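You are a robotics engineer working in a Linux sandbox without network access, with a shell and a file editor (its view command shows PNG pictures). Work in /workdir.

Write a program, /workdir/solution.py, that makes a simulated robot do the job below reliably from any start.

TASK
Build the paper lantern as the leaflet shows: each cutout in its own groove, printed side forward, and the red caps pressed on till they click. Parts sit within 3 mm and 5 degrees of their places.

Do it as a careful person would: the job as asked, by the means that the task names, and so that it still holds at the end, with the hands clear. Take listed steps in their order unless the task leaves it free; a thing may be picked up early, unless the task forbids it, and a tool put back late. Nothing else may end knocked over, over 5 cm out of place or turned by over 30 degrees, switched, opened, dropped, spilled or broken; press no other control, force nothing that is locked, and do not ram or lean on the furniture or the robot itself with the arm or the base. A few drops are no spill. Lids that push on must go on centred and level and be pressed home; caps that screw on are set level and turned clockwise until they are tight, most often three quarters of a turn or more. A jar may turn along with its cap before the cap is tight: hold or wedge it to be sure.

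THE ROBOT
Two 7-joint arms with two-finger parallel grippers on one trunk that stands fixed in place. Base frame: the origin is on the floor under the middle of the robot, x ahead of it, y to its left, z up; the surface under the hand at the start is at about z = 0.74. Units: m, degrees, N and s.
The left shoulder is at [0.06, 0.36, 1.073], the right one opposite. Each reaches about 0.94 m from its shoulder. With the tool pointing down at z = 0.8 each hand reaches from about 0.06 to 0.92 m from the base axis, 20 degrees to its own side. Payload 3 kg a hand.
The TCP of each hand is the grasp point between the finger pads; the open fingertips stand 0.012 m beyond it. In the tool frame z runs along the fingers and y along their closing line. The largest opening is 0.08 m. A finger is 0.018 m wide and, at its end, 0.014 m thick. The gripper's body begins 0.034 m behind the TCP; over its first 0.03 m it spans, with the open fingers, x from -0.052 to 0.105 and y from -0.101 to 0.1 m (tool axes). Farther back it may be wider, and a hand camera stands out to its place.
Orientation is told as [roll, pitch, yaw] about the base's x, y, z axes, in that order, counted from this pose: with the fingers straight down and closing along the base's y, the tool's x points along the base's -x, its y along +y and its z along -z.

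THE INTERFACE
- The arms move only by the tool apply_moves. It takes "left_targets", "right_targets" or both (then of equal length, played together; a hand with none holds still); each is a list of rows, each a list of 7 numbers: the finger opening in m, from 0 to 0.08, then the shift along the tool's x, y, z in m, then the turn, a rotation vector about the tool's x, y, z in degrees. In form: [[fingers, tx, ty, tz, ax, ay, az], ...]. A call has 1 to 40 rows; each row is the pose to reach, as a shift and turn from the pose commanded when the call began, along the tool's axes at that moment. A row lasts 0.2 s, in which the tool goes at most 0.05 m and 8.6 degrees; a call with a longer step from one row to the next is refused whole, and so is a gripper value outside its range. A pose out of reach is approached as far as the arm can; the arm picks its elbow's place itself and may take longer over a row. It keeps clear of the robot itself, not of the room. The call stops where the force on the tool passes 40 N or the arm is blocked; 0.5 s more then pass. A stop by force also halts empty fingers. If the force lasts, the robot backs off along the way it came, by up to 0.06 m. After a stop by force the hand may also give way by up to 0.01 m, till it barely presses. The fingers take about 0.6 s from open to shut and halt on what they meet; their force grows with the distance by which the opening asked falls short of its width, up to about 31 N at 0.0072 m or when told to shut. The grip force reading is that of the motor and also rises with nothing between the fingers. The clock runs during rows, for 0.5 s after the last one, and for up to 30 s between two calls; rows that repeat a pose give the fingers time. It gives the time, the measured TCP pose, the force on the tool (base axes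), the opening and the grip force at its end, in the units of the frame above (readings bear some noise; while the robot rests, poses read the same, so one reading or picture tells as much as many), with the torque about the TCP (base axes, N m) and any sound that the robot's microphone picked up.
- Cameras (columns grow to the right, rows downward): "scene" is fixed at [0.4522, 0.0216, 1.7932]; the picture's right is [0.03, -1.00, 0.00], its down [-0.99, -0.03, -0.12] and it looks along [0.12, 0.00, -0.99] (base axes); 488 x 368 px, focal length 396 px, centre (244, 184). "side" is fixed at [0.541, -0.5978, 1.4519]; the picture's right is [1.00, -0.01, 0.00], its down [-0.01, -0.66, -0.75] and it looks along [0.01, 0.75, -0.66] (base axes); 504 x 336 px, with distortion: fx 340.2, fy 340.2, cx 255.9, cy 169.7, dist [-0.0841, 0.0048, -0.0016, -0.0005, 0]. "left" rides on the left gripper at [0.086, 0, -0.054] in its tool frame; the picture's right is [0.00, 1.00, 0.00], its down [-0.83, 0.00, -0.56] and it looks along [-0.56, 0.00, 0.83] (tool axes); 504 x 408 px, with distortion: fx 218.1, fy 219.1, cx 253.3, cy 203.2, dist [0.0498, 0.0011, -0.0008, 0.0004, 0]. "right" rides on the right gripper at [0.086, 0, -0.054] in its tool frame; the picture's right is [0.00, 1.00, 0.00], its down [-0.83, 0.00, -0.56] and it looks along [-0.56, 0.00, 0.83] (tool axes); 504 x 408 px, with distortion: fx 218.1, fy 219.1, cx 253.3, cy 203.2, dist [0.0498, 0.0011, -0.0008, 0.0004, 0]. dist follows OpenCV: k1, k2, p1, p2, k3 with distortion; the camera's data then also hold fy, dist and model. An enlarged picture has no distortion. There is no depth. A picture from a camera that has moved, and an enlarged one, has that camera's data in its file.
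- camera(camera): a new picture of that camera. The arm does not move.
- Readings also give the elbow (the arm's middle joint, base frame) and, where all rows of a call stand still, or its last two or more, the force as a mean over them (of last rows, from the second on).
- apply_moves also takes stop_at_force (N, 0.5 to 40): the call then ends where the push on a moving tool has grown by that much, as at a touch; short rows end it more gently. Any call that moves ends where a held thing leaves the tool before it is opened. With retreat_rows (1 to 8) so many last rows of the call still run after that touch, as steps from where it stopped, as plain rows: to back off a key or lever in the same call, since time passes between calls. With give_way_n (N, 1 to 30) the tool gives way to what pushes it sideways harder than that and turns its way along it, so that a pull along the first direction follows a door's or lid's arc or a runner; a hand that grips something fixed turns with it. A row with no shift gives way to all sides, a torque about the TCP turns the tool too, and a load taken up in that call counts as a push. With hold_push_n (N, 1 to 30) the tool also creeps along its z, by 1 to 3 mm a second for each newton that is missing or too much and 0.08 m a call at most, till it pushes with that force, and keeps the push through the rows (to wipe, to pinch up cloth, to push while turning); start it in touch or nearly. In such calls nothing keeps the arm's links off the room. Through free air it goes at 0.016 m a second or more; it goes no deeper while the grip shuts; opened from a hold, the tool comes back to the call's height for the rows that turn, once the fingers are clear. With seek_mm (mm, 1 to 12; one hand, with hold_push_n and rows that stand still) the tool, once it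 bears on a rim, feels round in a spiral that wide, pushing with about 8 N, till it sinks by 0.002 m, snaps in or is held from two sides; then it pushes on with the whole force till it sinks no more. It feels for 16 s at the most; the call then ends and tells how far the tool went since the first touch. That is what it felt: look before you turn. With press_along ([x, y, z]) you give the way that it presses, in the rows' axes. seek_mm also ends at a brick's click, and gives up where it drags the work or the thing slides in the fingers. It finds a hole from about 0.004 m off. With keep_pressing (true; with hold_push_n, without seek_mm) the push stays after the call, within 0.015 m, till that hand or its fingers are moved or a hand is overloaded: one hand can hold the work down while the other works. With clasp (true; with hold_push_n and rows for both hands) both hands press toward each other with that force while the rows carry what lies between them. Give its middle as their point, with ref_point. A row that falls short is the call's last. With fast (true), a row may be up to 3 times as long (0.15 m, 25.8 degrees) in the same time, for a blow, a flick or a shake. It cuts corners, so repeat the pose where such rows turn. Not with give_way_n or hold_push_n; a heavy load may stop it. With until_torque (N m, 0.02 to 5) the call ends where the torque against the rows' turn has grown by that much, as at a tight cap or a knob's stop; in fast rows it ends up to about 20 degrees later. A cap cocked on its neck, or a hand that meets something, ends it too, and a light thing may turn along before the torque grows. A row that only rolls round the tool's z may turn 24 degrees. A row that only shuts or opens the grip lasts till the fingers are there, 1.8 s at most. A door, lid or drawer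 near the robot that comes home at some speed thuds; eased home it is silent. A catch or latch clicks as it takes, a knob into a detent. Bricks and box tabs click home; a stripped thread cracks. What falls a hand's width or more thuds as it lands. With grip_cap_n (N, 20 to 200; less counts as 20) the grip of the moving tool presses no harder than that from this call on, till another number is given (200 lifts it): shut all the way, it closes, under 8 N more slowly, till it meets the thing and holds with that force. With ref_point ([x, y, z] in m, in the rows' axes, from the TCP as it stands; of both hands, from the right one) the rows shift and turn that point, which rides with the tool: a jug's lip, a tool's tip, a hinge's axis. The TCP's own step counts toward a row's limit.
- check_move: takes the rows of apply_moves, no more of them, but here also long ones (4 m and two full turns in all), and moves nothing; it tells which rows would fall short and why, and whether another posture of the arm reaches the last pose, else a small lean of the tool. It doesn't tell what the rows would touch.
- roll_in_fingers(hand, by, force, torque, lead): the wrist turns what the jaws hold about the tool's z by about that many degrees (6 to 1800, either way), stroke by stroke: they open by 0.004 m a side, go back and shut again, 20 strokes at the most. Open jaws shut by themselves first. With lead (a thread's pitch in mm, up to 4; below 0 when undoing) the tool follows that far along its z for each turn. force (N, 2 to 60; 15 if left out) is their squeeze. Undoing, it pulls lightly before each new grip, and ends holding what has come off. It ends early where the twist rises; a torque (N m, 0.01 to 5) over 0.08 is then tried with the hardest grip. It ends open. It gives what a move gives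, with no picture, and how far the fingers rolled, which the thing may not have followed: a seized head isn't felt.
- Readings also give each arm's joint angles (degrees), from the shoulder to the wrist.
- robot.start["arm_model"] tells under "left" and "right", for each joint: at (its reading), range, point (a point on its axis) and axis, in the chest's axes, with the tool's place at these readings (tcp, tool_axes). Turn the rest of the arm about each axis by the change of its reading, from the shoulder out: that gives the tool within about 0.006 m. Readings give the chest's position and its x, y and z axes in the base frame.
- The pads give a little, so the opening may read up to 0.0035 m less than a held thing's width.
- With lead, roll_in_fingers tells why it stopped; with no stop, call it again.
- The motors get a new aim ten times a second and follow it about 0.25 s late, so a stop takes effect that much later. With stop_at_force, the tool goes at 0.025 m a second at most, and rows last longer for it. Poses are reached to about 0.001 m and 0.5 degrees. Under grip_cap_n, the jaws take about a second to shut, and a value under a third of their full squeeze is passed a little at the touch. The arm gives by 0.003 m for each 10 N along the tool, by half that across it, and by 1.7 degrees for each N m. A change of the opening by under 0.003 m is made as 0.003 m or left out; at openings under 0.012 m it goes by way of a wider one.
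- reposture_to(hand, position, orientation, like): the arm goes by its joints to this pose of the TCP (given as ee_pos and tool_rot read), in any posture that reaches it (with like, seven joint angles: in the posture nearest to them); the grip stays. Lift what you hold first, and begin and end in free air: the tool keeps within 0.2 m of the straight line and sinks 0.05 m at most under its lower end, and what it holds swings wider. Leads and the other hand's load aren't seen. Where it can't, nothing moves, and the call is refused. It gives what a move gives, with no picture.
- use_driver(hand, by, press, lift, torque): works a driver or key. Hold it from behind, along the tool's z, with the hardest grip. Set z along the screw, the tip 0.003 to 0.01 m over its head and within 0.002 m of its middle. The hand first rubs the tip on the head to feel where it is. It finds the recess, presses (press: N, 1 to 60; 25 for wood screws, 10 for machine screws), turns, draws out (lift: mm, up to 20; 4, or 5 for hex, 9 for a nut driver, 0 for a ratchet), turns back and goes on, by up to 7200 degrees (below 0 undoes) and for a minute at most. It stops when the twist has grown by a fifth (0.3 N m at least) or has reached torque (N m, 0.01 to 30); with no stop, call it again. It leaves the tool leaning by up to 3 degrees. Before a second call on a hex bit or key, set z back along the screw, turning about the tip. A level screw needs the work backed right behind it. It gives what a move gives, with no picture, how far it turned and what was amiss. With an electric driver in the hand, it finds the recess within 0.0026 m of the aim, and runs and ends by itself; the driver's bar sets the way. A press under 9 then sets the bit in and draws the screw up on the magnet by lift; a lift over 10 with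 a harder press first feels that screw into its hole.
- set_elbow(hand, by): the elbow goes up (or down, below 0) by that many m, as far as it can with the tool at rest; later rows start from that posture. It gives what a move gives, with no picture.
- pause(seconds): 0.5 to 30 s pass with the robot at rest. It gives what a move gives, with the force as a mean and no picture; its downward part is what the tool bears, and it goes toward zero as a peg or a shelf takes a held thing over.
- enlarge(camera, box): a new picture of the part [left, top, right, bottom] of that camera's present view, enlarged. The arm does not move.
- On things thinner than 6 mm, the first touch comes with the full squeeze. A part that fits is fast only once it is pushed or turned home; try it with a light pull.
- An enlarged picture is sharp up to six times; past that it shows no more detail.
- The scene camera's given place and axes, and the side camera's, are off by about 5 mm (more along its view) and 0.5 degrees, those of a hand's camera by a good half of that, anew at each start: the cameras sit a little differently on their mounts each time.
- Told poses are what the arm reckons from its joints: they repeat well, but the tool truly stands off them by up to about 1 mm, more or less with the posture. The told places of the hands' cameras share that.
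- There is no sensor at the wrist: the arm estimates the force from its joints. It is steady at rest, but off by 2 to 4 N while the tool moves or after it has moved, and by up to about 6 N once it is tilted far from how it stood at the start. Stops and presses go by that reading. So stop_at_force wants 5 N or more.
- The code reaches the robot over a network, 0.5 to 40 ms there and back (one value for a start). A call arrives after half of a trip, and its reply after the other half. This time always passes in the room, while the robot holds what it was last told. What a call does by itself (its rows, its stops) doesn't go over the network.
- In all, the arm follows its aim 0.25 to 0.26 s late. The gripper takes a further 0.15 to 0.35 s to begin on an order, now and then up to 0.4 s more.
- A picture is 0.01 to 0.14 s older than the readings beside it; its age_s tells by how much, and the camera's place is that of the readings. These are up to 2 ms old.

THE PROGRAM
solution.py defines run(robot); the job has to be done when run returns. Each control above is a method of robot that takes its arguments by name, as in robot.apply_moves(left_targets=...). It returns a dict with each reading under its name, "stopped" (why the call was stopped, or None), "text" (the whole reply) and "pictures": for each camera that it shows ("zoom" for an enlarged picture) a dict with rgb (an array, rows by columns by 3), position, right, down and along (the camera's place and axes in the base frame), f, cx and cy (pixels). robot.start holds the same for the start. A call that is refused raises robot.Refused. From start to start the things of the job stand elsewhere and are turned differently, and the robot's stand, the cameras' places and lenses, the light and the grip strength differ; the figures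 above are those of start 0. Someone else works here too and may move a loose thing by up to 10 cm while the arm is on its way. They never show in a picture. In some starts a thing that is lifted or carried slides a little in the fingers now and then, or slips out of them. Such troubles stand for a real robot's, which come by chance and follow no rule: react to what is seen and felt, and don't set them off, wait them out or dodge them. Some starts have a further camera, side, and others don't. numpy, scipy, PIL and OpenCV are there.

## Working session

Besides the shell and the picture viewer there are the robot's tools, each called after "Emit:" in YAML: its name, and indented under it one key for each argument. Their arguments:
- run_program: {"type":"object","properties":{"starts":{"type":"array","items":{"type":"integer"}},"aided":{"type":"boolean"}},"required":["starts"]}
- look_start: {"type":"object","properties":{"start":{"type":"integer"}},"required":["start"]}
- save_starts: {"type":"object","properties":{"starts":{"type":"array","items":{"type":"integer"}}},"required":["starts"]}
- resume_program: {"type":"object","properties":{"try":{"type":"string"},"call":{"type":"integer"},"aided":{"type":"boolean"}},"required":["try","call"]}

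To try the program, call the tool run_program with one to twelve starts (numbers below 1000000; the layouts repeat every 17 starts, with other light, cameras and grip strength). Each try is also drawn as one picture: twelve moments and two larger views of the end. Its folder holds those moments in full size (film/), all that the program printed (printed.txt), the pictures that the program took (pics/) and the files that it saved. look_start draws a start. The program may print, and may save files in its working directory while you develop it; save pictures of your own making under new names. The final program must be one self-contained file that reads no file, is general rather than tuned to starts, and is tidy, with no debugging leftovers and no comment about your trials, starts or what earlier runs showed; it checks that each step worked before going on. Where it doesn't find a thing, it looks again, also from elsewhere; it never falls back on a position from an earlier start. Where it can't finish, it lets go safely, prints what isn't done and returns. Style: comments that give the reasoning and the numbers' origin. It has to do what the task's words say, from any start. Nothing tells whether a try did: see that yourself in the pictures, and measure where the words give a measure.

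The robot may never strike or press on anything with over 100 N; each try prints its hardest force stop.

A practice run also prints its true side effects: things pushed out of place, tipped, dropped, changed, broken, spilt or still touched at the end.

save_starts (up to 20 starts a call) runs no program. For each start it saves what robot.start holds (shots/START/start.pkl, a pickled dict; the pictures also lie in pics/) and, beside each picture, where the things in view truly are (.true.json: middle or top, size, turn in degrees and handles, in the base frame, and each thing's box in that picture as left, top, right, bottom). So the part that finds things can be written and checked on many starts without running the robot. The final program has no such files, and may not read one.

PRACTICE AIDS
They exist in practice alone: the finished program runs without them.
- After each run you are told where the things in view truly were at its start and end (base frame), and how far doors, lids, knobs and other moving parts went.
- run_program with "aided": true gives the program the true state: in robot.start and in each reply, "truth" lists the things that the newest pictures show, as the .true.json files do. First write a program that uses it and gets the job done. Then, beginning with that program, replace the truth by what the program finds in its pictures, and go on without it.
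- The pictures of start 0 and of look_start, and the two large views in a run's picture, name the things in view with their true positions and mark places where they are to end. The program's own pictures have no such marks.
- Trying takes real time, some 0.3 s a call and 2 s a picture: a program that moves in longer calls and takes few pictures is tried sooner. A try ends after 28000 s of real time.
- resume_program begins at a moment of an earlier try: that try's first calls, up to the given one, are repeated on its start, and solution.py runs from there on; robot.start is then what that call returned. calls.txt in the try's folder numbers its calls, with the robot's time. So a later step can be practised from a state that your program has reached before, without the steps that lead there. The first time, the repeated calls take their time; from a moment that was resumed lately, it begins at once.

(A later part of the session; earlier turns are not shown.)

```bash
cd /workdir; cat src/40_arm.py src/45_kinds.py
```

```text
# ----------------------------------------------------------------------------------------------
# One arm: reach, moves, grip and camera
# ----------------------------------------------------------------------------------------------

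# From robot.start["arm_model"]: shoulder to elbow, elbow to wrist, and the wrist's place,
# which is so far behind the TCP and so far off the tool's axis.
UPPER_ARM, FOREARM, WRIST_BEHIND, WRIST_ASIDE = 0.3266, 0.3928, 0.207, 0.088
FOLDED = 0.212    # from shoulder to wrist with the elbow at the end of its range
FOREARM_KINK = 12.1    # degrees between the forearm's roll axis and the line from elbow to wrist
WIDE_OPEN = 0.08
TOUCH = 8.0    # N; the force reading drifts by up to 6


class Trouble(Exception):
    """A step didn't work and may be tried again. `lost` is the body that has to be found anew, if any."""

    def __init__(self, message, lost=None):
        super().__init__(message)
        self.lost = lost


class DeadEnd(Trouble):
    """Trying again helps only if a fresh look shows things to be otherwise."""


class Hand:
    def __init__(self, robot, side):
        self.robot, self.side = robot, side
        self.sign = 1 if side == "left" else -1
        model, self.lens = robot.start["arm_model"][side], robot.start["pictures"][side]
        self.shoulder = np.add(model["point"][0], robot.start["chest position"])
        self.roll_range = model["range"][6]
        self.mount = Body(None, MOUNT, (3, 3, 3, 0.4, 0.4, 0.4))    # the camera's stated error
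        self.base = np.eye(4)    # brings this arm's told poses into line with the other's
        self.reply = robot.start
        self.opening = min(self.width, WIDE_OPEN)
        self.held, self.held_width, self.clicks = None, 0.0, 0
        self.balked = []    # poses that it failed to get to
        self.offset = np.eye(4)    # from the readings to the poses that the pictures tell
        self.T = self.reading()
        self.sync(View(self.lens, self.mount))

    @property
    def width(self):
        return self.reply[self.side + "_width"]

    @property
    def wound_up(self):
        """Straight moves let the first and third joints creep against each other, till the elbow sticks out."""
        first, _, third = self.reply[self.side + "_joint angles"][:3]
        return max(abs(first), abs(third)) > 85

    def reading(self):
        R = Rotation.from_euler("xyz", self.reply[self.side + "_tool_rot"], degrees=True).as_matrix()
        return pose(self.reply[self.side + "_ee_pos"] + self.offset[:3, 3], R @ FINGERS_DOWN @ self.offset[:3, :3])

    def sync(self, view):
        """Things are measured from the poses that the pictures tell, so bring the readings into line with those."""
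        seen = view.carrier.T
        self.T = pose(self.T[:3, 3] + seen[:3, 3] - self.reading()[:3, 3], seen[:3, :3])
        self.offset = np.eye(4)
        told = self.reading()
        self.offset = pose(seen[:3, 3] - told[:3, 3], told[:3, :3].T @ seen[:3, :3])

    def spare_reach(self, T):
        """By how much (m) the arm could stretch further at this pose."""
        local = T[:3, :3].T @ (T[:3, 3] - self.shoulder) - (0, 0, WRIST_BEHIND)
        return UPPER_ARM + FOREARM - np.hypot(np.hypot(*local[:2]) - WRIST_ASIDE, local[2])

    def posture(self, T):
        """With the elbow up: the wrist's place, its bend, how far that is turned away from downward,
        and its roll from the middle of its range (degrees)."""
        z = T[:3, 2]
        flange = T[:3, 3] - WRIST_BEHIND * z
        forearm = flange - self.shoulder
        for _ in range(4):
            aside = unit(forearm - z * (forearm @ z))
            wrist = flange - WRIST_ASIDE * aside
            line = wrist - self.shoulder
            span = np.linalg.norm(line)
            cosine = (span ** 2 + FOREARM ** 2 - UPPER_ARM ** 2) / (2 * span * FOREARM)
            dip = np.arccos(np.clip(cosine, -1, 1)) + np.radians(FOREARM_KINK)
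            line /= span
            forearm = np.cos(dip) * line - np.sin(dip) * unit(UP - line * line[2])
        roll = self.sign * np.degrees(np.arctan2(-aside @ T[:3, 1], -aside @ T[:3, 0]))
        swivel = angle_between(np.cross(forearm, z), np.cross(UP, line))
        return wrist, angle_between(forearm, z), swivel, wrap(roll - np.mean(self.roll_range))

    def strain(self, T):
        """A cost that grows as the arm nears full stretch, the end of a joint, a straight wrist,
        or a pose that it has failed to get to."""
        spare = self.spare_reach(T) / MM
        if spare < 1.5:
            return np.inf
        wrist, bend, swivel, rolled = self.posture(T)
        roll = np.ptp(self.roll_range) / 2 - abs(rolled)
        if roll < 4 or not 12 < bend < 165 or swivel > 125 or np.linalg.norm(wrist - self.shoulder) < FOLDED + 0.03:
            return np.inf
        near_ends = max(0, 30 - roll) + max(0, 30 - bend) + max(0, swivel - 90)
        failures = sum(np.all(np.less(gap(T, other), (0.06, 25))) for other in self.balked)
        return 0.2 * max(0, 20 - spare) + 0.1 * near_ends + (165 - roll) / 200 + 3 * failures

    def within_reach(self, T, spare=1 * MM):
        """The pose, drawn in level toward the shoulder if the arm is too short for it."""
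        for _ in range(4):
            lack = spare - self.spare_reach(T)
            if lack > 0:
                T = shifted(T, lack * unit((self.shoulder - T[:3, 3]) * (1, 1, 0)))
        return T

    def twist(self, T):
        """The tool's turn about its own axis, counted so that it never wraps within the wrist's range."""
        level = swing(T[:3, 2], -UP) @ T[:3, :3] @ FINGERS_DOWN
        toward = T[:3, 3] - self.shoulder
        roll = np.mean(self.roll_range) + (self.posture(T)[3] if angle_between(T[:3, 2], -UP) > 30 else 0)
        about = np.degrees(np.arctan2(toward[1], toward[0])) + self.sign * roll
        return about + wrap(heading(level) - about)

    def line(self, A, B, step=0.04):
        """Poses from A (left out) to B: a straight line, turning the way that the wrist can."""
        (ta, tb), za = (self.twist(A), self.twist(B)), A[:3, 2]
        if gap(A, B)[1] < 20:
            tb = ta + wrap(tb - ta)
        lean = rotvec(swing(za, B[:3, 2]))
        count = int(max(gap(A, B)[0] / step, (abs(tb - ta) + 1.5 * np.linalg.norm(lean)) / 8)) + 1
        return [pose(A[:3, 3] + t * (B[:3, 3] - A[:3, 3]),
                     swing(-UP, turn(t * lean) @ za) @ turn((0, 0, ta + t * (tb - ta))) @ FINGERS_DOWN)
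                for t in np.arange(1, count + 1) / count]

    def play(self, poses, **options):
        """One call of apply_moves. False if it was stopped or fell short."""
        back = inverse(self.T)
        rows = [[float(v) for v in (self.opening, *(back @ T)[:3, 3], *rotvec(back @ T))] for T in poses]
        try:
            self.reply = self.robot.apply_moves(**{self.side + "_targets": rows}, **options)
        except self.robot.Refused as refusal:
            raise Trouble(f"a move was refused ({refusal})")
        arrived = not self.reply["stopped"] and "out of reach" not in self.reply["text"]
        self.clicks += any(sound in str(self.reply.get("heard")) for sound in ("snap", "click"))
        # Each call misses its aim by a fresh 0.3 mm or so, while the next one's rows count from the aim.
        # So after a short move the aim is the better guess of where they start, after a long one the reading.
        miss = poses[-1][:3, 3] - self.reading()[:3, 3]
        trust = max(0.0, 0.75 - gap(self.T, poses[-1])[0] / 0.2) * (arrived and np.linalg.norm(miss) < 2 * MM)
        self.T = shifted(self.reading(), trust * miss)
        self.check_load()
        return arrived

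    def reposture(self, T, like):
        """Go to the pose by the joints, into the posture nearest to these angles. False if the arm can't."""
        orientation = Rotation.from_matrix(T[:3, :3] @ FINGERS_DOWN).as_euler("xyz", degrees=True)
        try:
            self.reply = self.robot.reposture_to(hand=self.side, position=T[:3, 3].tolist(),
                                                 orientation=orientation.tolist(), like=[float(a) for a in like])
        except self.robot.Refused:
            return False
        self.T = self.reading()
        self.check_load()
        return not self.reply["stopped"]

    def check_load(self):
        if self.held and (self.width < self.held_width / 2 - 1 * MM or "left the tool" in self.reply["text"]):
            part = self.forget_load()
            self.set_opening(self.held_width + 12 * MM)    # the fingers may have shut on some tip of it
            raise Trouble(f"the {part.name} slipped out of the fingers", part)

    def forget_load(self):
        part, self.held = self.held, None
        part.T, part.hand = self.T @ part.T, None
        return part

    def move(self, *goals, step=0.04, rest=0, **options):
        """Go straight from goal to goal and rest at the last for so many rows. False if it didn't get there."""
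        way = [T for A, B in zip((self.T, *goals), goals) for T in self.line(A, B, step)]
        poses = [self.within_reach(T) for T in way + way[-1:] * rest]
        if max(gap(self.T, T)[1] for T in goals) < 20 and len(poses) <= 40:
            return self.play(poses, **options)
        # 20 rows turn by 160 degrees at most. A tilted tool swings the elbow out fast, so it turns in short pieces.
        size = 4 if max(angle_between(T[:3, 2], -UP) for T in poses) > 30 else 20
        for i in range(0, len(poses), size):
            # The last piece may have ended a little behind, which would make this one's first step too long.
            arrived = self.play(self.line(self.T, poses[i])[:-1] + poses[i:i + size], **options)
            self.tuck_elbow()
            if not arrived:
                return False
        return True

    def approach(self, goal):
        """Go there gently, stopping at a touch. False if it didn't get there; later plans then rather go elsewhere."""
        arrived = self.move(goal, rest=2, stop_at_force=TOUCH)
        self.balked += [goal] * (not arrived)
        return arrived

    def tuck_elbow(self):
        """Bring the elbow back to the top if it has swung outward, where a wall may stand."""
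        if self.sign * (self.reply[self.side + "_elbow"][1] - self.shoulder[1]) > 0.08:
            with contextlib.suppress(self.robot.Refused):
                self.reply = self.robot.set_elbow(hand=self.side, by=0.3)
                self.T = self.reading()
                self.check_load()

    def set_opening(self, opening, **options):
        self.opening = opening
        self.play([self.T], **options)

    def bodies(self):
        """The hand as the other one has to see it."""
        return [Body(gripper_shape(round(self.width / 2 / MM)), self.reading()), Body(HAND_REST, self.reading())]

    def look(self, points=None, margin=12):
        """A picture from where the hand is, enlarged to just hold these points (base frame)."""
        lens = self.lens
        size = np.array(lens["rgb"].shape[1::-1], float)
        low, high = np.zeros(2), size
        if points is not None:
            local = apply(inverse(self.T @ self.mount.T), points)
            flat = np.clip(local[:, :2] / np.maximum(local[:, 2:], 0.01), -1.3, 1.3)
            flat *= 1 + lens.get("dist", [0])[0] * np.sum(flat ** 2, 1, keepdims=True)
            pixels = np.clip(flat * lens["f"] + (lens["cx"], lens["cy"]), 0, size)
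            # Past six times, enlarging adds no detail.
            part = size * np.clip(np.max((np.ptp(pixels, axis=0) + 2 * margin) / size), 1 / 6, 1)
            low = np.clip((pixels.min(0) + pixels.max(0) - part) / 2, 0, size - part)
            high = low + part
        reply = self.robot.enlarge(camera=self.side, box=[int(round(v)) for v in (*low, *high)])
        gripper = Body(gripper_shape(round(self.width / 2 / MM * 4) / 4), np.eye(4), hand=self)
        view = View(reply["pictures"]["zoom"], self.mount, [gripper] + [self.held] * bool(self.held))
        view.carrier.T = self.base @ view.carrier.T
        self.sync(view)
        return view


class Room:
    """A map of how high things stand. Nothing on the table overhangs, so where a hand is clear of
    this map, so is its way straight up."""

    CELL, CORNER, CELLS = 2 * MM, np.array([0.0, -0.8]), (650, 850)
    MARGINS = (2, 4, 8, 14)    # mm

    def __init__(self, bodies, table):
        heights = np.full(self.CELLS, table, np.float32)
        pieces = [apply(body.T, solid.corners) for body in bodies for solid in body.shape.solids]
        for corners in sorted(pieces, key=lambda c: c[:, 2].max()):
            cells = np.round((corners[:, 1::-1] - self.CORNER[::-1]) / self.CELL * 16).astype(np.int32)
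            cv2.fillConvexPoly(heights, cv2.convexHull(cells), float(corners[:, 2].max()), shift=4)
        self.grown = [cv2.dilate(heights, cv2.getStructuringElement(cv2.MORPH_ELLIPSE, (m + 1, m + 1)))
                      for m in self.MARGINS]

    def heights(self, points, grown=0):
        cells = np.clip(np.round((points[:, :2] - self.CORNER) / self.CELL).astype(int), 0, np.array(self.CELLS) - 1)
        return self.grown[grown][cells[:, 0], cells[:, 1]]

    def margin(self, points, loose):
        """The widest of the margins (mm) that the points keep. Those not `loose` (fingertips)
        are meant to come close to what is under them."""
        kept = 0
        for i, margin in enumerate(self.MARGINS):
            if np.any(points[:, 2] - np.where(loose, margin, 0.5) * MM < self.heights(points, i)):
                break
            kept = margin
        return kept

    def clearance(self, hand, T, opening):
        """The margin that a hand, with its wrist, keeps at a pose."""
        own = hand_skin(round(opening / 2 / MM))
        points = np.vstack([apply(T, own), hand.posture(T)[0] + WRIST_BALL])
        return self.margin(points, np.r_[own[:, 2] < 0, np.ones(len(WRIST_BALL), bool)])


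WRIST_BALL = lathe([(25, -68), (55, -45), (72, 0)], sides=16).skin(8 * MM)


@functools.lru_cache(maxsize=None)
def hand_skin(half):
    return np.vstack([gripper_shape(half).skin, HAND_REST.skin])
# ----------------------------------------------------------------------------------------------
# How each kind of part is held
# ----------------------------------------------------------------------------------------------

def tool_at(x, z, spin, lean):
    """The tool's pose in a part's axes. It leans about its closing line; above 0 lifts the camera."""
    return pose((x * MM, 0, z * MM), turn((0, 0, spin)) @ FINGERS_DOWN @ turn((0, lean, 0)))


def tip_depth(lean):
    """How far (mm) the lowest corner of a fingertip, which is 18 wide, lies under the TCP."""
    return FINGERTIP * np.cos(np.radians(lean)) + 9 * abs(np.sin(np.radians(lean)))


def spins(step):
    return [(upright(0, 0, 0, a), 0.0) for a in range(0, 360, step)]


@dataclasses.dataclass(eq=False)
class Kind:
    shape: Shape
    width: float        # mm between the pads
    room: float         # mm more than that are opened to take it
    grips: list         # (tool's pose in the part's axes, cost)
    turns: list         # (pose, cost): how else the part may be thought to stand when it is taken
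    entry: float        # mm above its seat at which it meets the frame
    slack: tuple        # how far a close look may correct its pose (see Body)


def clear_of_card(G):
    """Whether palm and camera keep off a card that is held with the tool at this pose in its axes."""
    skin = apply(inverse(G), CARD.skin)
    return HAND_REST.outside(skin).min() > 5 * MM and gripper_shape(0).solids[0].outside(skin).min() > 3 * MM


def card_grips():
    """By the top bar, the fingertips 22 mm under the edge: the pads then have 9 of the bar's 14 mm, and the
    card can slide a good way before it is lost. The camera lies in the card's plane and sees its lower corner
    only from beyond its end, so the hand goes toward one end."""
    grips = []
    for side, offset, lean in itertools.product((0, 180), (15, 25, 35, 45, 55, 0, -15, -30, -45), spread(24, 8)):
        G = upright(0, 0, 0, side) @ tool_at(-offset, CARD_HEIGHT - 22 + tip_depth(lean), 0, lean)
        blind = abs((G @ MOUNT)[0, 3]) < (CARD_HALF + 15) * MM
        if clear_of_card(G):
            grips.append((G, 0.08 * abs(offset - 15) + 0.15 * abs(lean) + 12 * blind))
    return grips


# A card can rock by 2.5 degrees in its stand's slot. Taking it rocked gains 5 mm of reach a degree.
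ROCKED = [(pose(rotation=turn((a, 0, 0))), 0.8 * abs(a)) for a in (0, -1.2, 1.2, -2.4, 2.4)]
CARDS = Kind(CARD, 2.06, 20, card_grips(), ROCKED, WALL_TOP - FLOOR, (2, 2, 1, 1.5, 0.5, 1))
# The fingertips stay 2.5 mm above a ring's rim, 2 mm above the roof's plate, 2.5 mm above a cap's foot.
# Beside the mat's edge a tealight or cap may have to be taken higher up, which holds it less well.
TEALIGHTS = Kind(TEALIGHT, 36.9, 14, [(tool_at(0, z + tip_depth(a), 0, a), 0.1 * abs(a) + cost)
                                      for a in spread(32, 8) for z, cost in ((8.5, 0), (12, 4))],
                 spins(10), RING_TOP - FLOOR, (2, 2, 2, 5, 5, 0.01))
ROOFS = Kind(ROOF, 26, 16, [(tool_at(0, 9 + tip_depth(a), spin, a), 0.2 * abs(a) + 3 * abs(np.cos(np.radians(spin))))
                            for a in spread(16, 8) for spin in range(0, 180, 15)],
             spins(180), PIN_TOP - WALL_TOP, (2, 2, 2, 2, 2, 2))
CAPS = Kind(CAP, 18, 12, [(tool_at(0, z + tip_depth(a), 0, a), 0.3 * abs(a) + cost)
                          for a in spread(24, 6) for z, cost in ((2.5, 0), (9.5, 6))],
            spins(10), PIN_TOP - WALL_TOP - ROOF_PLATE, (2, 2, 1, 1, 1, 0.01))


def odd_card_grips(name):
    """For a card that lies anyhow: by its faces anywhere round its rim, or across a bar with one finger
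    in its window. A bar is taken with the fingertips flush with its far face, as it may lie on something."""
    rim = [((x, 0, z), (0, 0, inward)) for x in spread(60, 20) for z, inward in ((0, 1), (CARD_HEIGHT, -1))]
    rim += [((s * CARD_HALF, 0, z), (-s, 0, 0)) for z in np.arange(15, 91, 12.5) for s in (-1, 1)]
    grips = []
    for (edge, inward), s in itertools.product(np.array(rim), (-1, 1)):
        normal = np.array([0, s, 0])
        toward = pose(edge * MM, np.column_stack([np.cross(normal, inward), normal, inward]))
        for lean in spread(45, 15):
            G = toward @ pose((0, 0, (15 - tip_depth(lean)) * MM), turn((0, lean, 0)))
            grips.append((G, 0.03 * abs(lean), CARDS.width))
        depths = [in_window(name, *(edge + d * inward)[::2]) for d in range(40)]
        bar = next((d for d in range(26) if depths[d] >= 0), None)
        if bar and depths[bar + 13] > 11:    # the finger, opened by 6, fits into the window
            for closing, lean in itertools.product((inward, -inward), spread(45, 15)):
                axes = np.column_stack([np.cross(closing, normal), closing, normal])
                G = pose((edge + bar / 2 * inward - tip_depth(lean) * normal) * MM, axes @ turn((0, lean, 0)))
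                grips.append((G, 2 + 0.2 * abs(lean), bar))
    return [grip for grip in grips if clear_of_card(grip[0])]


def odd_roof_grips(knob_up):
    """By the knob, or else from beneath across the middle bar, leaving the knob free for the other hand."""
    if knob_up:
        return [(spin @ G, cost, ROOFS.width) for G, cost in ROOFS.grips for spin, _ in ROOFS.turns]
    under = [pose((0, y * MM, ROOF_PLATE * MM), turn((180, 0, 0))) for y in (-33, 33)]
    return [(T @ tool_at(0, tip_depth(lean), spin, lean), 0.05 * abs(lean), 29.8)
            for T in under for spin in (90, 270) for lean in spread(30, 10)]


def odd_round_grips(kind):
    """Across a tealight or cap from any side. To stand it up again, the hand can lean by 50 degrees with
    the camera up or by 25 with it down; what lean is left over costs."""
    return [(tool_at(0, 10, spin, lean) @ pose((x * MM, 0, -back * MM)),
             0.02 * abs(lean) + 0.2 * max(0, lean - 50, -lean - 25) + 0.3 * abs(x) + 0.2 * back, kind.width)
            for spin in range(0, 360, 10) for lean in range(-105, 121, 15) for x in (-6, 0, 6) for back in (0, 4, 8)]


def pinches(part):
    """From above at any turn, lean, height and offset, only to fetch a tealight or cap out of a tight spot.
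    The pads have to meet it at two places that face each other, and not just with their rims."""
    points = np.vstack([apply(part.T, solid.skin(MM)) for solid in part.shape.solids])
    under = np.r_[apply(part.T, (0, 0, 10 * MM))[:2], points[:, 2].min()]
    heights, grips = np.arange(1.5, np.ptp(points[:, 2]) / MM - 5, 3), []
    for yaw, lean, aside, height in itertools.product(range(0, 360, 15), range(-30, 61, 10), spread(8, 4), heights):
        T = upright(*under, yaw) @ tool_at(aside, height + tip_depth(lean), 0, lean)
        x, y, z = (apply(inverse(T), points) / MM).T
        swept, on_pads = (np.abs(x) < 10) & (z < FINGERTIP + 1), (np.abs(x) < 7) & (z > -3) & (z < FINGERTIP - 2)
        if not on_pads.any() or (width := np.ptp(y[on_pads])) < max(8, np.ptp(y[swept]) - 0.6):
            continue
        low, high = y[on_pads].min(), y[on_pads].max()
        one, other = (np.c_[x, z][on_pads & (np.abs(y - face) < 0.3)] for face in (low, high))
        if np.linalg.norm(one[:, None] - other, axis=2).min() < width / 4:    # well within the angle of friction
            # Taken aslant or by a thin tip, where it is wider than usual, it may shoot out of the fingers.
            cost = 15 + 0.1 * abs(lean) + 0.3 * (abs(aside) + height) + 3 * max(0, width - part.kind.width)
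            grips.append((inverse(part.T) @ T @ pose((0, (low + high) / 2 * MM, 0)), cost, width))
    return grips


class Part(Body):
    """A thing to be built in. `seat` is its pose in the frame's axes once it is; `slot` is a card's pose
    in the axes of its `stand` till it is taken; `rested_at` is where it was taken from."""

    def __init__(self, kind, T, name):
        super().__init__(kind.shape, T, kind.slack, name=name)
        self.kind, self.seat, self.stand, self.slot = kind, None, None, None
        self.rested_at, self.catches, self.presses = T, 0, 0
        self.shown = self.clicked = self.odd_grip = False

    def turns(self):
        """Those of its kind. But a card that is rocked away from its stand's middle jams, and lifts the stand."""
        inward = inverse(self.slot)[1, 3] if self.stand else 0
        return [(T, cost) for T, cost in self.kind.turns if T[2, 2] > 1 - 1e-9 or T[1, 2] * inward > 1e-4]

    def odd_grips(self):
        """(Tool's pose, cost, width in mm) of grips that won't do for setting it in, but for getting hold of it."""
        if self.kind is ROOFS:
            return odd_roof_grips(knob_up=self.T[2, 2] > 0)
        if self.kind is CARDS:
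            return odd_card_grips(self.name)
        return odd_round_grips(self.kind) + pinches(self)

    def needs_hand_over(self, toward_hand):
        """Whether setting it down won't put an odd grip from this side (its own axes) right."""
        return self.kind is CARDS or self.kind is ROOFS and toward_hand[2] < 0

    def look_alikes(self, T):
        """The poses that its colour can't tell from this one: a roof's other side up, a round part turned anyhow."""
        if self.kind is CARDS:
            return [T]
        if self.kind is ROOFS:
            return [T, T @ pose((0, 0, ROOF_PLATE * MM), turn((180, 0, 0)))]
        middle = self.patches()[0].mean(0)
        angles = [(0, 0), (180, 0), *itertools.product((45, 90, 135), range(0, 360, 45))]
        return pose(apply(T, middle) - middle) @ turns_about(Rotation.from_euler("xz", angles, degrees=True), middle)

    def like_last(self, T):
        """The diffuser is the same however it is flipped, the roof when turned round: the way nearest its last."""
        axes = {"diffuser": np.eye(3), "roof": [UP]}.get(self.name, [])
        flips = turns_about(Rotation.from_rotvec(np.pi * np.vstack([np.zeros(3), *axes])), self.shape.bounds.mean(0))
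        return min(T @ flips, key=lambda flipped: gap(flipped, self.T)[1])

    def patches(self):
        """Points spread evenly over its surface, and their normals."""
        if self.shape is CARD:
            cells = itertools.product(spread(72.7, 4.55), (-1, 1), np.arange(2.3, CARD_HEIGHT, 4.52))
            points = np.array([(x, y, z) for x, y, z in cells if in_window(self.name, x, z) < 0])
            return points * MM, points * (0, 1, 0)
        spacing = np.ptp(self.shape.bounds, axis=0).max() / 16
        points = evenly(np.vstack([s.skin(spacing / 3) for s in self.shape.solids]), spacing)
        outside, step = self.shape.outside, 0.2 * MM
        slopes = np.stack([outside(points + d) - outside(points - d) for d in step * np.eye(3)], 1) / (2 * step)
        bare = np.linalg.norm(slopes, axis=1) > 0.6    # not where two of its solids meet
        return points[bare], unit(slopes[bare])
```

```bash
cd /workdir; cat src/47_colour.py src/50_bench.py
```

```text
# ----------------------------------------------------------------------------------------------
# Finding a part by its colour, however it lies
# ----------------------------------------------------------------------------------------------

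TABLE_TOP = Body(Shape([box(-2000, 3000, -3000, 3000, -50, 0)]), pose((0, 0, TABLE)))


def shares(rgb):
    """The shares of red and green in a colour."""
    return rgb[..., :2] / rgb.sum(-1, keepdims=True)


def tint(rgb):
    """Those shares and the log of the brightness, each in units of how much it varies with light and camera."""
    rgb = np.asarray(rgb, np.float32) + 1
    return np.concatenate([shares(rgb) / np.float32([0.02, 0.015]), np.log(rgb.sum(-1, keepdims=True)) / 0.5], -1)


def colour_in(view, body, others=()):
    """The colour of most of a body's pixels. Seen from above that is its top, which mirrors the table least."""
    ends = view.lines_of_sight().reshape(-1, 3)
    shown = view.visible(ends, others) & ~view.visible(ends, [body], -0.5 * MM)
    return np.median(view.smooth[::2, ::2].reshape(-1, 3)[shown], 0)


class Clue:
    """Where a picture (at half its size) has a part's colour rather than that of the known body that
    belongs there. Only lines of sight that pass through a ball (middle, radius) can speak for the part."""

    def __init__(self, view, colour, bodies, ball):
        self.view, self.blurred, self.depths = view, {}, {}
        ends, eye = view.lines_of_sight(), view.camera[:3, 3]
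        for body in [TABLE_TOP, *bodies, *view.blockers]:
            into = inverse(view.place(body))
            way = body.shape.entry(apply(into, eye), apply(into, ends.reshape(-1, 3)), 0.5 * MM)
            self.depths[body] = 2 * way.reshape(ends.shape[:2])
        self.depth = np.min([depth for body, depth in self.depths.items() if body.shape is not CARD], 0)
        through = np.linalg.norm(np.cross(unit(ends - eye), ball[0] - eye), axis=2) < ball[1]
        self.likeness = np.float32(np.minimum(self.like(tint(colour)), through))

    def like(self, own):
        """1 where it has this tint, 0 where it can't tell, else only -0.3, so that thin bars survive blurring."""
        seen = tint(self.view.smooth[::2, ::2])
        away = np.linalg.norm(seen - own, axis=2)
        # Strong colours vary more. Where the known body looks like the part, the picture tells nothing.
        usual = 2 * (3 + 0.25 * np.linalg.norm((own - tint((1, 1, 1)))[:2])) - away
        telling = np.ones(away.shape)
        # The table also shows in the space that is kept clear round the leaflet.
        kept_clear = np.any([depth <= self.depth for body, depth in self.depths.items() if body.name == "leaflet"], 0)
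        for body, depth in self.depths.items():
            shows = (depth <= self.depth) & (depth < 2)
            if not shows.any():
                continue
            near = ndimage.binary_dilation(shows | kept_clear & (body is TABLE_TOP), iterations=2)
            tones = [np.median(seen[shows], 0) if body.colour is None else tint(body.colour)]
            if body.name in ("frame", "stand"):    # their upright sides are much darker and redder
                tones.append(np.median(seen[shows & (seen[..., 2] <= np.median(seen[shows, 2]))], 0))
            unusual = np.min([np.linalg.norm(seen - tone, axis=2) for tone in tones], 0)
            if body.shape is CARD:    # it may hide the part, or show it through its window
                telling[near & (unusual < away + 2)] = 0
            else:
                usual[near] = np.minimum(usual, unusual)[near]
                contrast = np.linalg.norm(tones - own, axis=1).min()
                telling[near] = np.clip(telling[near], 0, max(0, contrast / 2 - 0.3))
        return np.clip((usual - away) / 2, -0.3, 1) * telling

    def coverage(self, poses, points, normals, blur):
        """The likeness, blurred over so many mm, summed over the silhouette of these points at each pose."""
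        view = self.view
        local = (inverse(view.camera) @ poses)[:, :3].astype(np.float32)
        x, y, z = placed = np.moveaxis(local[..., :3] @ points.T + local[..., 3:], 1, 0)
        facing = -np.sum(placed * np.moveaxis(local[..., :3] @ normals.T, 1, 0), 0)
        z = np.maximum(z, 0.01)
        sigma = np.clip(round(blur * MM * view.f / np.median(z[:, 0])) / 2, 0.3, 30)
        if (sigma, blur) not in self.blurred:
            softened = cv2.GaussianBlur(self.likeness, (0, 0), sigma)
            self.blurred[sigma, blur] = np.dstack([softened, self.depth + (4 + blur) * MM]).astype(np.float32)
        column, row = ((v / z * view.f + float(c)) / 2 for v, c in zip((x, y), view.centre))
        likeness, limit = cv2.split(cv2.remap(self.blurred[sigma, blur], column, row, cv2.INTER_LINEAR))
        # A patch's area in the picture; held in check close to the camera, where few points would count for all.
        return np.mean(likeness * (z < limit) * np.maximum(facing, 0) / np.maximum(z, 0.2) ** 3, 1)

    def guesses(self, points, count, rng):
        """Random poses with one of these points behind a pixel of the colour, mostly low over what is known there."""
        weight = np.maximum(cv2.blur(self.likeness, (2, 2)), 0).ravel().astype(float) ** 3 + 1e-9
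        row, column = np.unravel_index(rng.choice(len(weight), count, p=weight / weight.sum()), self.likeness.shape)
        rays = np.c_[(2 * np.c_[column, row] - self.view.centre) / self.view.f, np.ones(count)]
        depth = self.depth[row, column] - np.ptp(points, axis=0).max() * rng.random(count) ** 2
        poses = turns_about(Rotation.random(count, rng), np.zeros(3))
        poses[:, :3, 3] = apply(self.view.camera, rays * depth[:, None])
        poses[:, :3, 3] -= np.einsum("nij,nj->ni", poses[:, :3, :3], rng.choice(points, count))
        return poses


def hunt(views, part, bodies, spot, reach, likely, colour):
    """The poses, within reach of a spot, at which a part best explains this colour in the views:
    best first and one for each place.

    Many guesses each keep the best of 16 random changes, in ever smaller steps and ever sharper pictures."""
    points, normals = np.float32(part.patches())
    middle, size = part.shape.bounds.mean(0), np.ptp(points, axis=0).max()
    place = max(size / 2, 0.03)
    clues, rng = [Clue(view, colour, bodies, (spot, reach + size / 2)) for view in views], np.random.default_rng(0)
    angles = list(itertools.product(range(0, 360, 45), (0, 180)))
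    flips = turns_about(Rotation.from_euler("yz", angles, degrees=True), middle)

    def merit(poses, fineness):
        some = rng.permutation(len(points))[:16 * fineness]
        beyond = np.linalg.norm(poses[:, :3, :3] @ middle + poses[:, :3, 3] - spot, axis=1) > reach
        blur = size / MM / fineness / 2
        return sum(clue.coverage(poses, points[some], normals[some], blur) for clue in clues) - 1e3 * beyond

    def best_of(poses, fineness, count):
        """No place gets more than a third of them, so that a patch of like colour can't take all."""
        poses = poses[np.argsort(-merit(poses, fineness))][:20 * count]
        centres = poses[:, :3, :3] @ middle + poses[:, :3, 3]
        better_nearby = [np.sum(np.linalg.norm(centres[:i] - c, axis=1) < place) for i, c in enumerate(centres)]
        return poses[np.less(better_nearby, count / 3)][:count]

    best = np.vstack([clue.guesses(points, 2000, rng) for clue in clues])
    for fineness, count, flipped in ((8, 240, 0), (16, 90, 6), (16, 45, 4), (32, 30, 2), (64, 12, 0), (128, 6, 0)):
        best = best_of(best, fineness, count)
        # The place is often right before the turn is, so the best ones also go on turned over and round.
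        best = np.vstack([best, *(T @ flips[1:] for T in best[:flipped]), np.reshape(likely, (-1, 4, 4))])
        for _ in range(12):
            steps = rng.normal(size=(16 * len(best), 6)) * rng.random((16 * len(best), 1)) / fineness
            steps[::16] = 0
            changes = turns_about(Rotation.from_rotvec(3 * steps[:, 3:]), rng.choice(points, len(steps)))
            changes[:, :3, 3] += size * steps[:, :3]
            tries = np.repeat(best, 16, axis=0) @ changes
            best = tries[16 * np.arange(len(best)) + merit(tries, fineness).reshape(-1, 16).argmax(1)]
    return best_of(best, 128, 3)
# ----------------------------------------------------------------------------------------------
# What stands where, and moving the hands safely above it
# ----------------------------------------------------------------------------------------------

ON_MAT = TABLE + MAT_HEIGHT * MM
SAFE_HEIGHT = ON_MAT + (WALL_TOP + 30 + 15) * MM    # 15 mm over the finished lantern's knob
FLAT = (4, 4, 1.5, 0.3, 0.3, 2)    # slack of a thing that stands level
POSTURE = (0.3, 0.3, 0.3, 0.05, 0.05, 0.05)    # slack of a told pose of the tool


class OutOfView(Trouble):
    pass


def eye_pose(eye, yaw, pitch=0.0):
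    """The tool's pose that puts its camera at `eye`; at pitch 0 that looks 34 degrees ahead of straight down."""
    R = turn((0, 0, yaw)) @ turn((0, pitch, 0)) @ FINGERS_DOWN
    return pose(eye - R @ MOUNT[:3, 3], R)


class Bench:
    def __init__(self, robot):
        self.hands = self.left, self.right = [Hand(robot, side) for side in ("left", "right")]
        self.mat = self.frame = self.keep_out = None
        self.stands, self.parts = [], []

    def other(self, hand):
        return self.left if hand is self.right else self.right

    def bodies(self, *without):
        """All that is known to stand on the table."""
        known = [self.mat, self.keep_out, self.frame, *self.stands, *self.parts]
        return [b for b in known if b and not b.hand and b not in without]

    def room(self, *without):
        return Room(self.bodies(*without), TABLE)

    def riders(self, body):
        """The parts that sit in the frame, or in a stand."""
        return [p for p in self.parts if not p.hand and (p.stand is body or body is self.frame and p.seat is not None)]

    def raised(self, hand, T, spare=0.0):
        """The pose, lifted till the hand and its load pass over everything."""
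        points = hand_skin(round(WIDE_OPEN / 2 / MM))
        if hand.held:
            points = np.vstack([points, apply(hand.held.T, hand.held.shape.bounds)])
        tops = [apply(p.T, p.shape.bounds)[:, 2].max() for p in self.parts if not p.hand]
        height = max([SAFE_HEIGHT] + [top + 15 * MM for top in tops])
        return shifted(T, UP * max(0.0, height + spare - apply(T, points)[:, 2].min()))

    def rise(self, hand, spare=0.0):
        top = self.raised(hand, hand.T, spare)
        if gap(hand.T, top)[0] > 2 * MM and not hand.move(top, step=0.025) and hand.reply["stopped"]:
            raise Trouble(f"the {hand.side} hand was stopped on its way up")

    def travel(self, hand, goal, alone=True):
        """Up, and over to above the goal. The other hand first gets out of the way."""
        if alone:
            self.park(self.other(hand), making_way=hand.sign * goal[1, 3] < -0.1)
        if hand.wound_up:
            self.park(hand)
        hand.tuck_elbow()
        self.rise(hand)
        way = [self.raised(hand, T) for T in hand.line(hand.T, self.raised(hand, goal))]
        if not hand.move(*way, rest=2) and hand.reply["stopped"]:
            raise Trouble(f"the {hand.side} hand was stopped on its way")

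    def park(self, hand, making_way=False):
        """High up in front of its own shoulder, and higher still if the other hand is to pass underneath.
        Going by the joints brings the elbow back to the top; the tool may sink by 50 mm on such a way."""
        home = pose(hand.shoulder + (0.29, 0.05 * hand.sign, 0.03), FINGERS_DOWN)
        higher = shifted(home, UP * 0.15)
        home = higher if making_way or gap(hand.T, higher)[0] < 0.02 else home
        if gap(hand.T, home)[0] > 0.02 or hand.wound_up:
            self.rise(hand, 0.05)
            if not hand.reposture(home, like=(0, -50, 0, 155, 0, 75, 0)):
                hand.move(home)

    def look_at(self, body, slant=20, yaws=range(-80, 81, 20), hands=None, distance=0.28, through=None):
        """A close picture of a body, `slant` degrees off straight down, from where it shows best."""
        corners = apply(body.T, body.shape.bounds)
        samples = apply(body.T, body.shape.skin[::max(1, len(body.shape.skin) // 40)]) + 2 * MM * UP
        options, room = [], self.room()
        for hand, yaw in itertools.product(hands or [h for h in self.hands if not h.held], yaws):
            eye = corners.mean(0) + turn((0, 0, yaw)) @ turn((0, -slant, 0)) @ UP * distance
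            T = hand.within_reach(self.raised(hand, eye_pose(eye, yaw)), 5 * MM)
            seen_from = (T @ MOUNT)[:3, 3]
            hidden = np.zeros(len(samples), bool)
            for other in self.bodies(through or body, self.mat, *self.riders(through or body)):
                into = inverse(other.T)
                hidden |= other.shape.hides(apply(into, seen_from), apply(into, samples), 2 * MM)
            cost = hand.strain(T) + 30 * hidden.mean() + 100 * np.linalg.norm(seen_from - eye)
            if room.clearance(hand, T, WIDE_OPEN):
                options.append((cost + 3 * gap(hand.T, T)[0], hand, T))
        cost, hand, T = min(options, key=lambda option: option[0], default=(np.inf, None, None))
        if cost == np.inf:
            raise OutOfView(f"no camera gets a view of the {body.name}")
        self.travel(hand, T)
        return hand.look(corners, margin=14)

    def look_around(self, part, place, distance):
        """Pictures from three sides of the place (a Body) where a part may lie."""
        views = []
        for yaws in ((-30, -10, 10, 30), (-110, -90, -70, -50), (50, 70, 90, 110)):
            with contextlib.suppress(OutOfView):
                views.append(self.look_at(place, 28, yaws, distance=distance, through=part))
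        return views

    def floor_under(self, points):
        """The mat's level under points that lie over it by 2 mm or more, else the table's."""
        if not self.mat:
            return TABLE
        inside = MAT.bounds.max(0) - np.abs(apply(inverse(self.mat.T), points))
        return np.where(inside[..., :2].min(-1) > 2 * MM, ON_MAT, TABLE)

    def sunk(self, body):
        """How deep a body, at the pose that pictures gave it, would lie in the mat or the table."""
        points = apply(body.T, body.shape.skin)
        return max(0.0, np.max(self.floor_under(points) - points[:, 2]))

    def lifted(self, body):
        """Its pose, raised out of the mat or the table by up to the 2 mm that a height may be mismeasured."""
        return shifted(body.T, UP * min(self.sunk(body), 2 * MM))

    def note_slot(self, card):
        """A card that fell stands in a slot again if it is on edge, with its foot between a stand's posts."""
        for stand in self.stands:
            off = inverse(stand.T) @ card.T
            x, y, z = off[:3, 3] / MM
            if abs(x) < 20 and abs(y) < 70 and STAND_FLOOR / 2 < z < STAND_TOP - 5 and off[2, 2] > 0.98:
                foot = np.array([x, round(2 * y / SLOT_PITCH) * SLOT_PITCH / 2, z]) * MM
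                card.stand, card.slot = stand, pose(foot, swing(off[:3, 1], (0, np.sign(off[1, 1]), 0)) @ off[:3, :3])
                card.T = stand.T @ card.slot

    def put(self, body, T):
        """Note a new pose of a body. What sits in it goes along."""
        for part in self.riders(body):
            part.T = T @ inverse(body.T) @ part.T
        body.T = T

    def refit(self, views, body, reach=0.0, slack=None, enough=0.65):
        """Correct a standing body's pose from pictures, searching `reach` mm around; True if it is there."""
        roof = [p for p in self.riders(body) if p.kind is ROOFS]
        others, twin = self.bodies(body, *roof), Body(ROOFED_FRAME if roof else body.shape, body.T, name=body.name)
        in_slot = getattr(body, "stand", None)
        if in_slot:
            # Seen edge-on, a card is a few thin lines. Its slot holds the foot, so only its lean is open.
            twin.T, slack, reaches = body.stand.T @ body.slot, (2, 0.4, 1, 1.5, 0.3, 0.4), (1, 0.6, 0.4)
            snap(views[-1:], twin, grid_moves(spread(4, 1), about_x=spread(5, 0.25)), 0.3, others)
        else:
            turns = np.abs(body.shape.bounds[:, :2]).max() > 0.05    # the small parts are round
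            coarse, fine = spread(reach, 1.5), spread(1.5, 0.5)
            snap(views[-1:], twin, grid_moves(coarse, coarse, about_z=spread(reach / 4 * turns, 1)), 0.9, others)
            snap(views[-1:], twin, grid_moves(fine, fine, about_z=spread(0.8 * turns, 0.4)), 0.3, others)
            reaches = (1, 0.6, 0.4) if body.shape is CARD else (2.5, 1.5, 0.8, 0.4)
        # The last picture counts as it is told; those from other postures may be off by a little.
        apart = [v.carrier.loosen(POSTURE) for v in views if gap(v.carrier.T, views[-1].carrier.T)[0] > 5 * MM]
        if twin.loosen(slack or body.slack).slack is FLAT:
            twin.prior = upright(*twin.T[:2, 3], ON_MAT, heading(twin.T))
        fit(views, [twin], others, reaches, apart)
        found = twin.support > enough and twin.seen >= 12
        if found:
            # A card counts as upright in its slot. The pads will make it so: one that leans may lift its stand.
            self.put(body, pose(twin.T[:3, 3], body.T[:3, :3]) if in_slot else twin.T)
        return found
```

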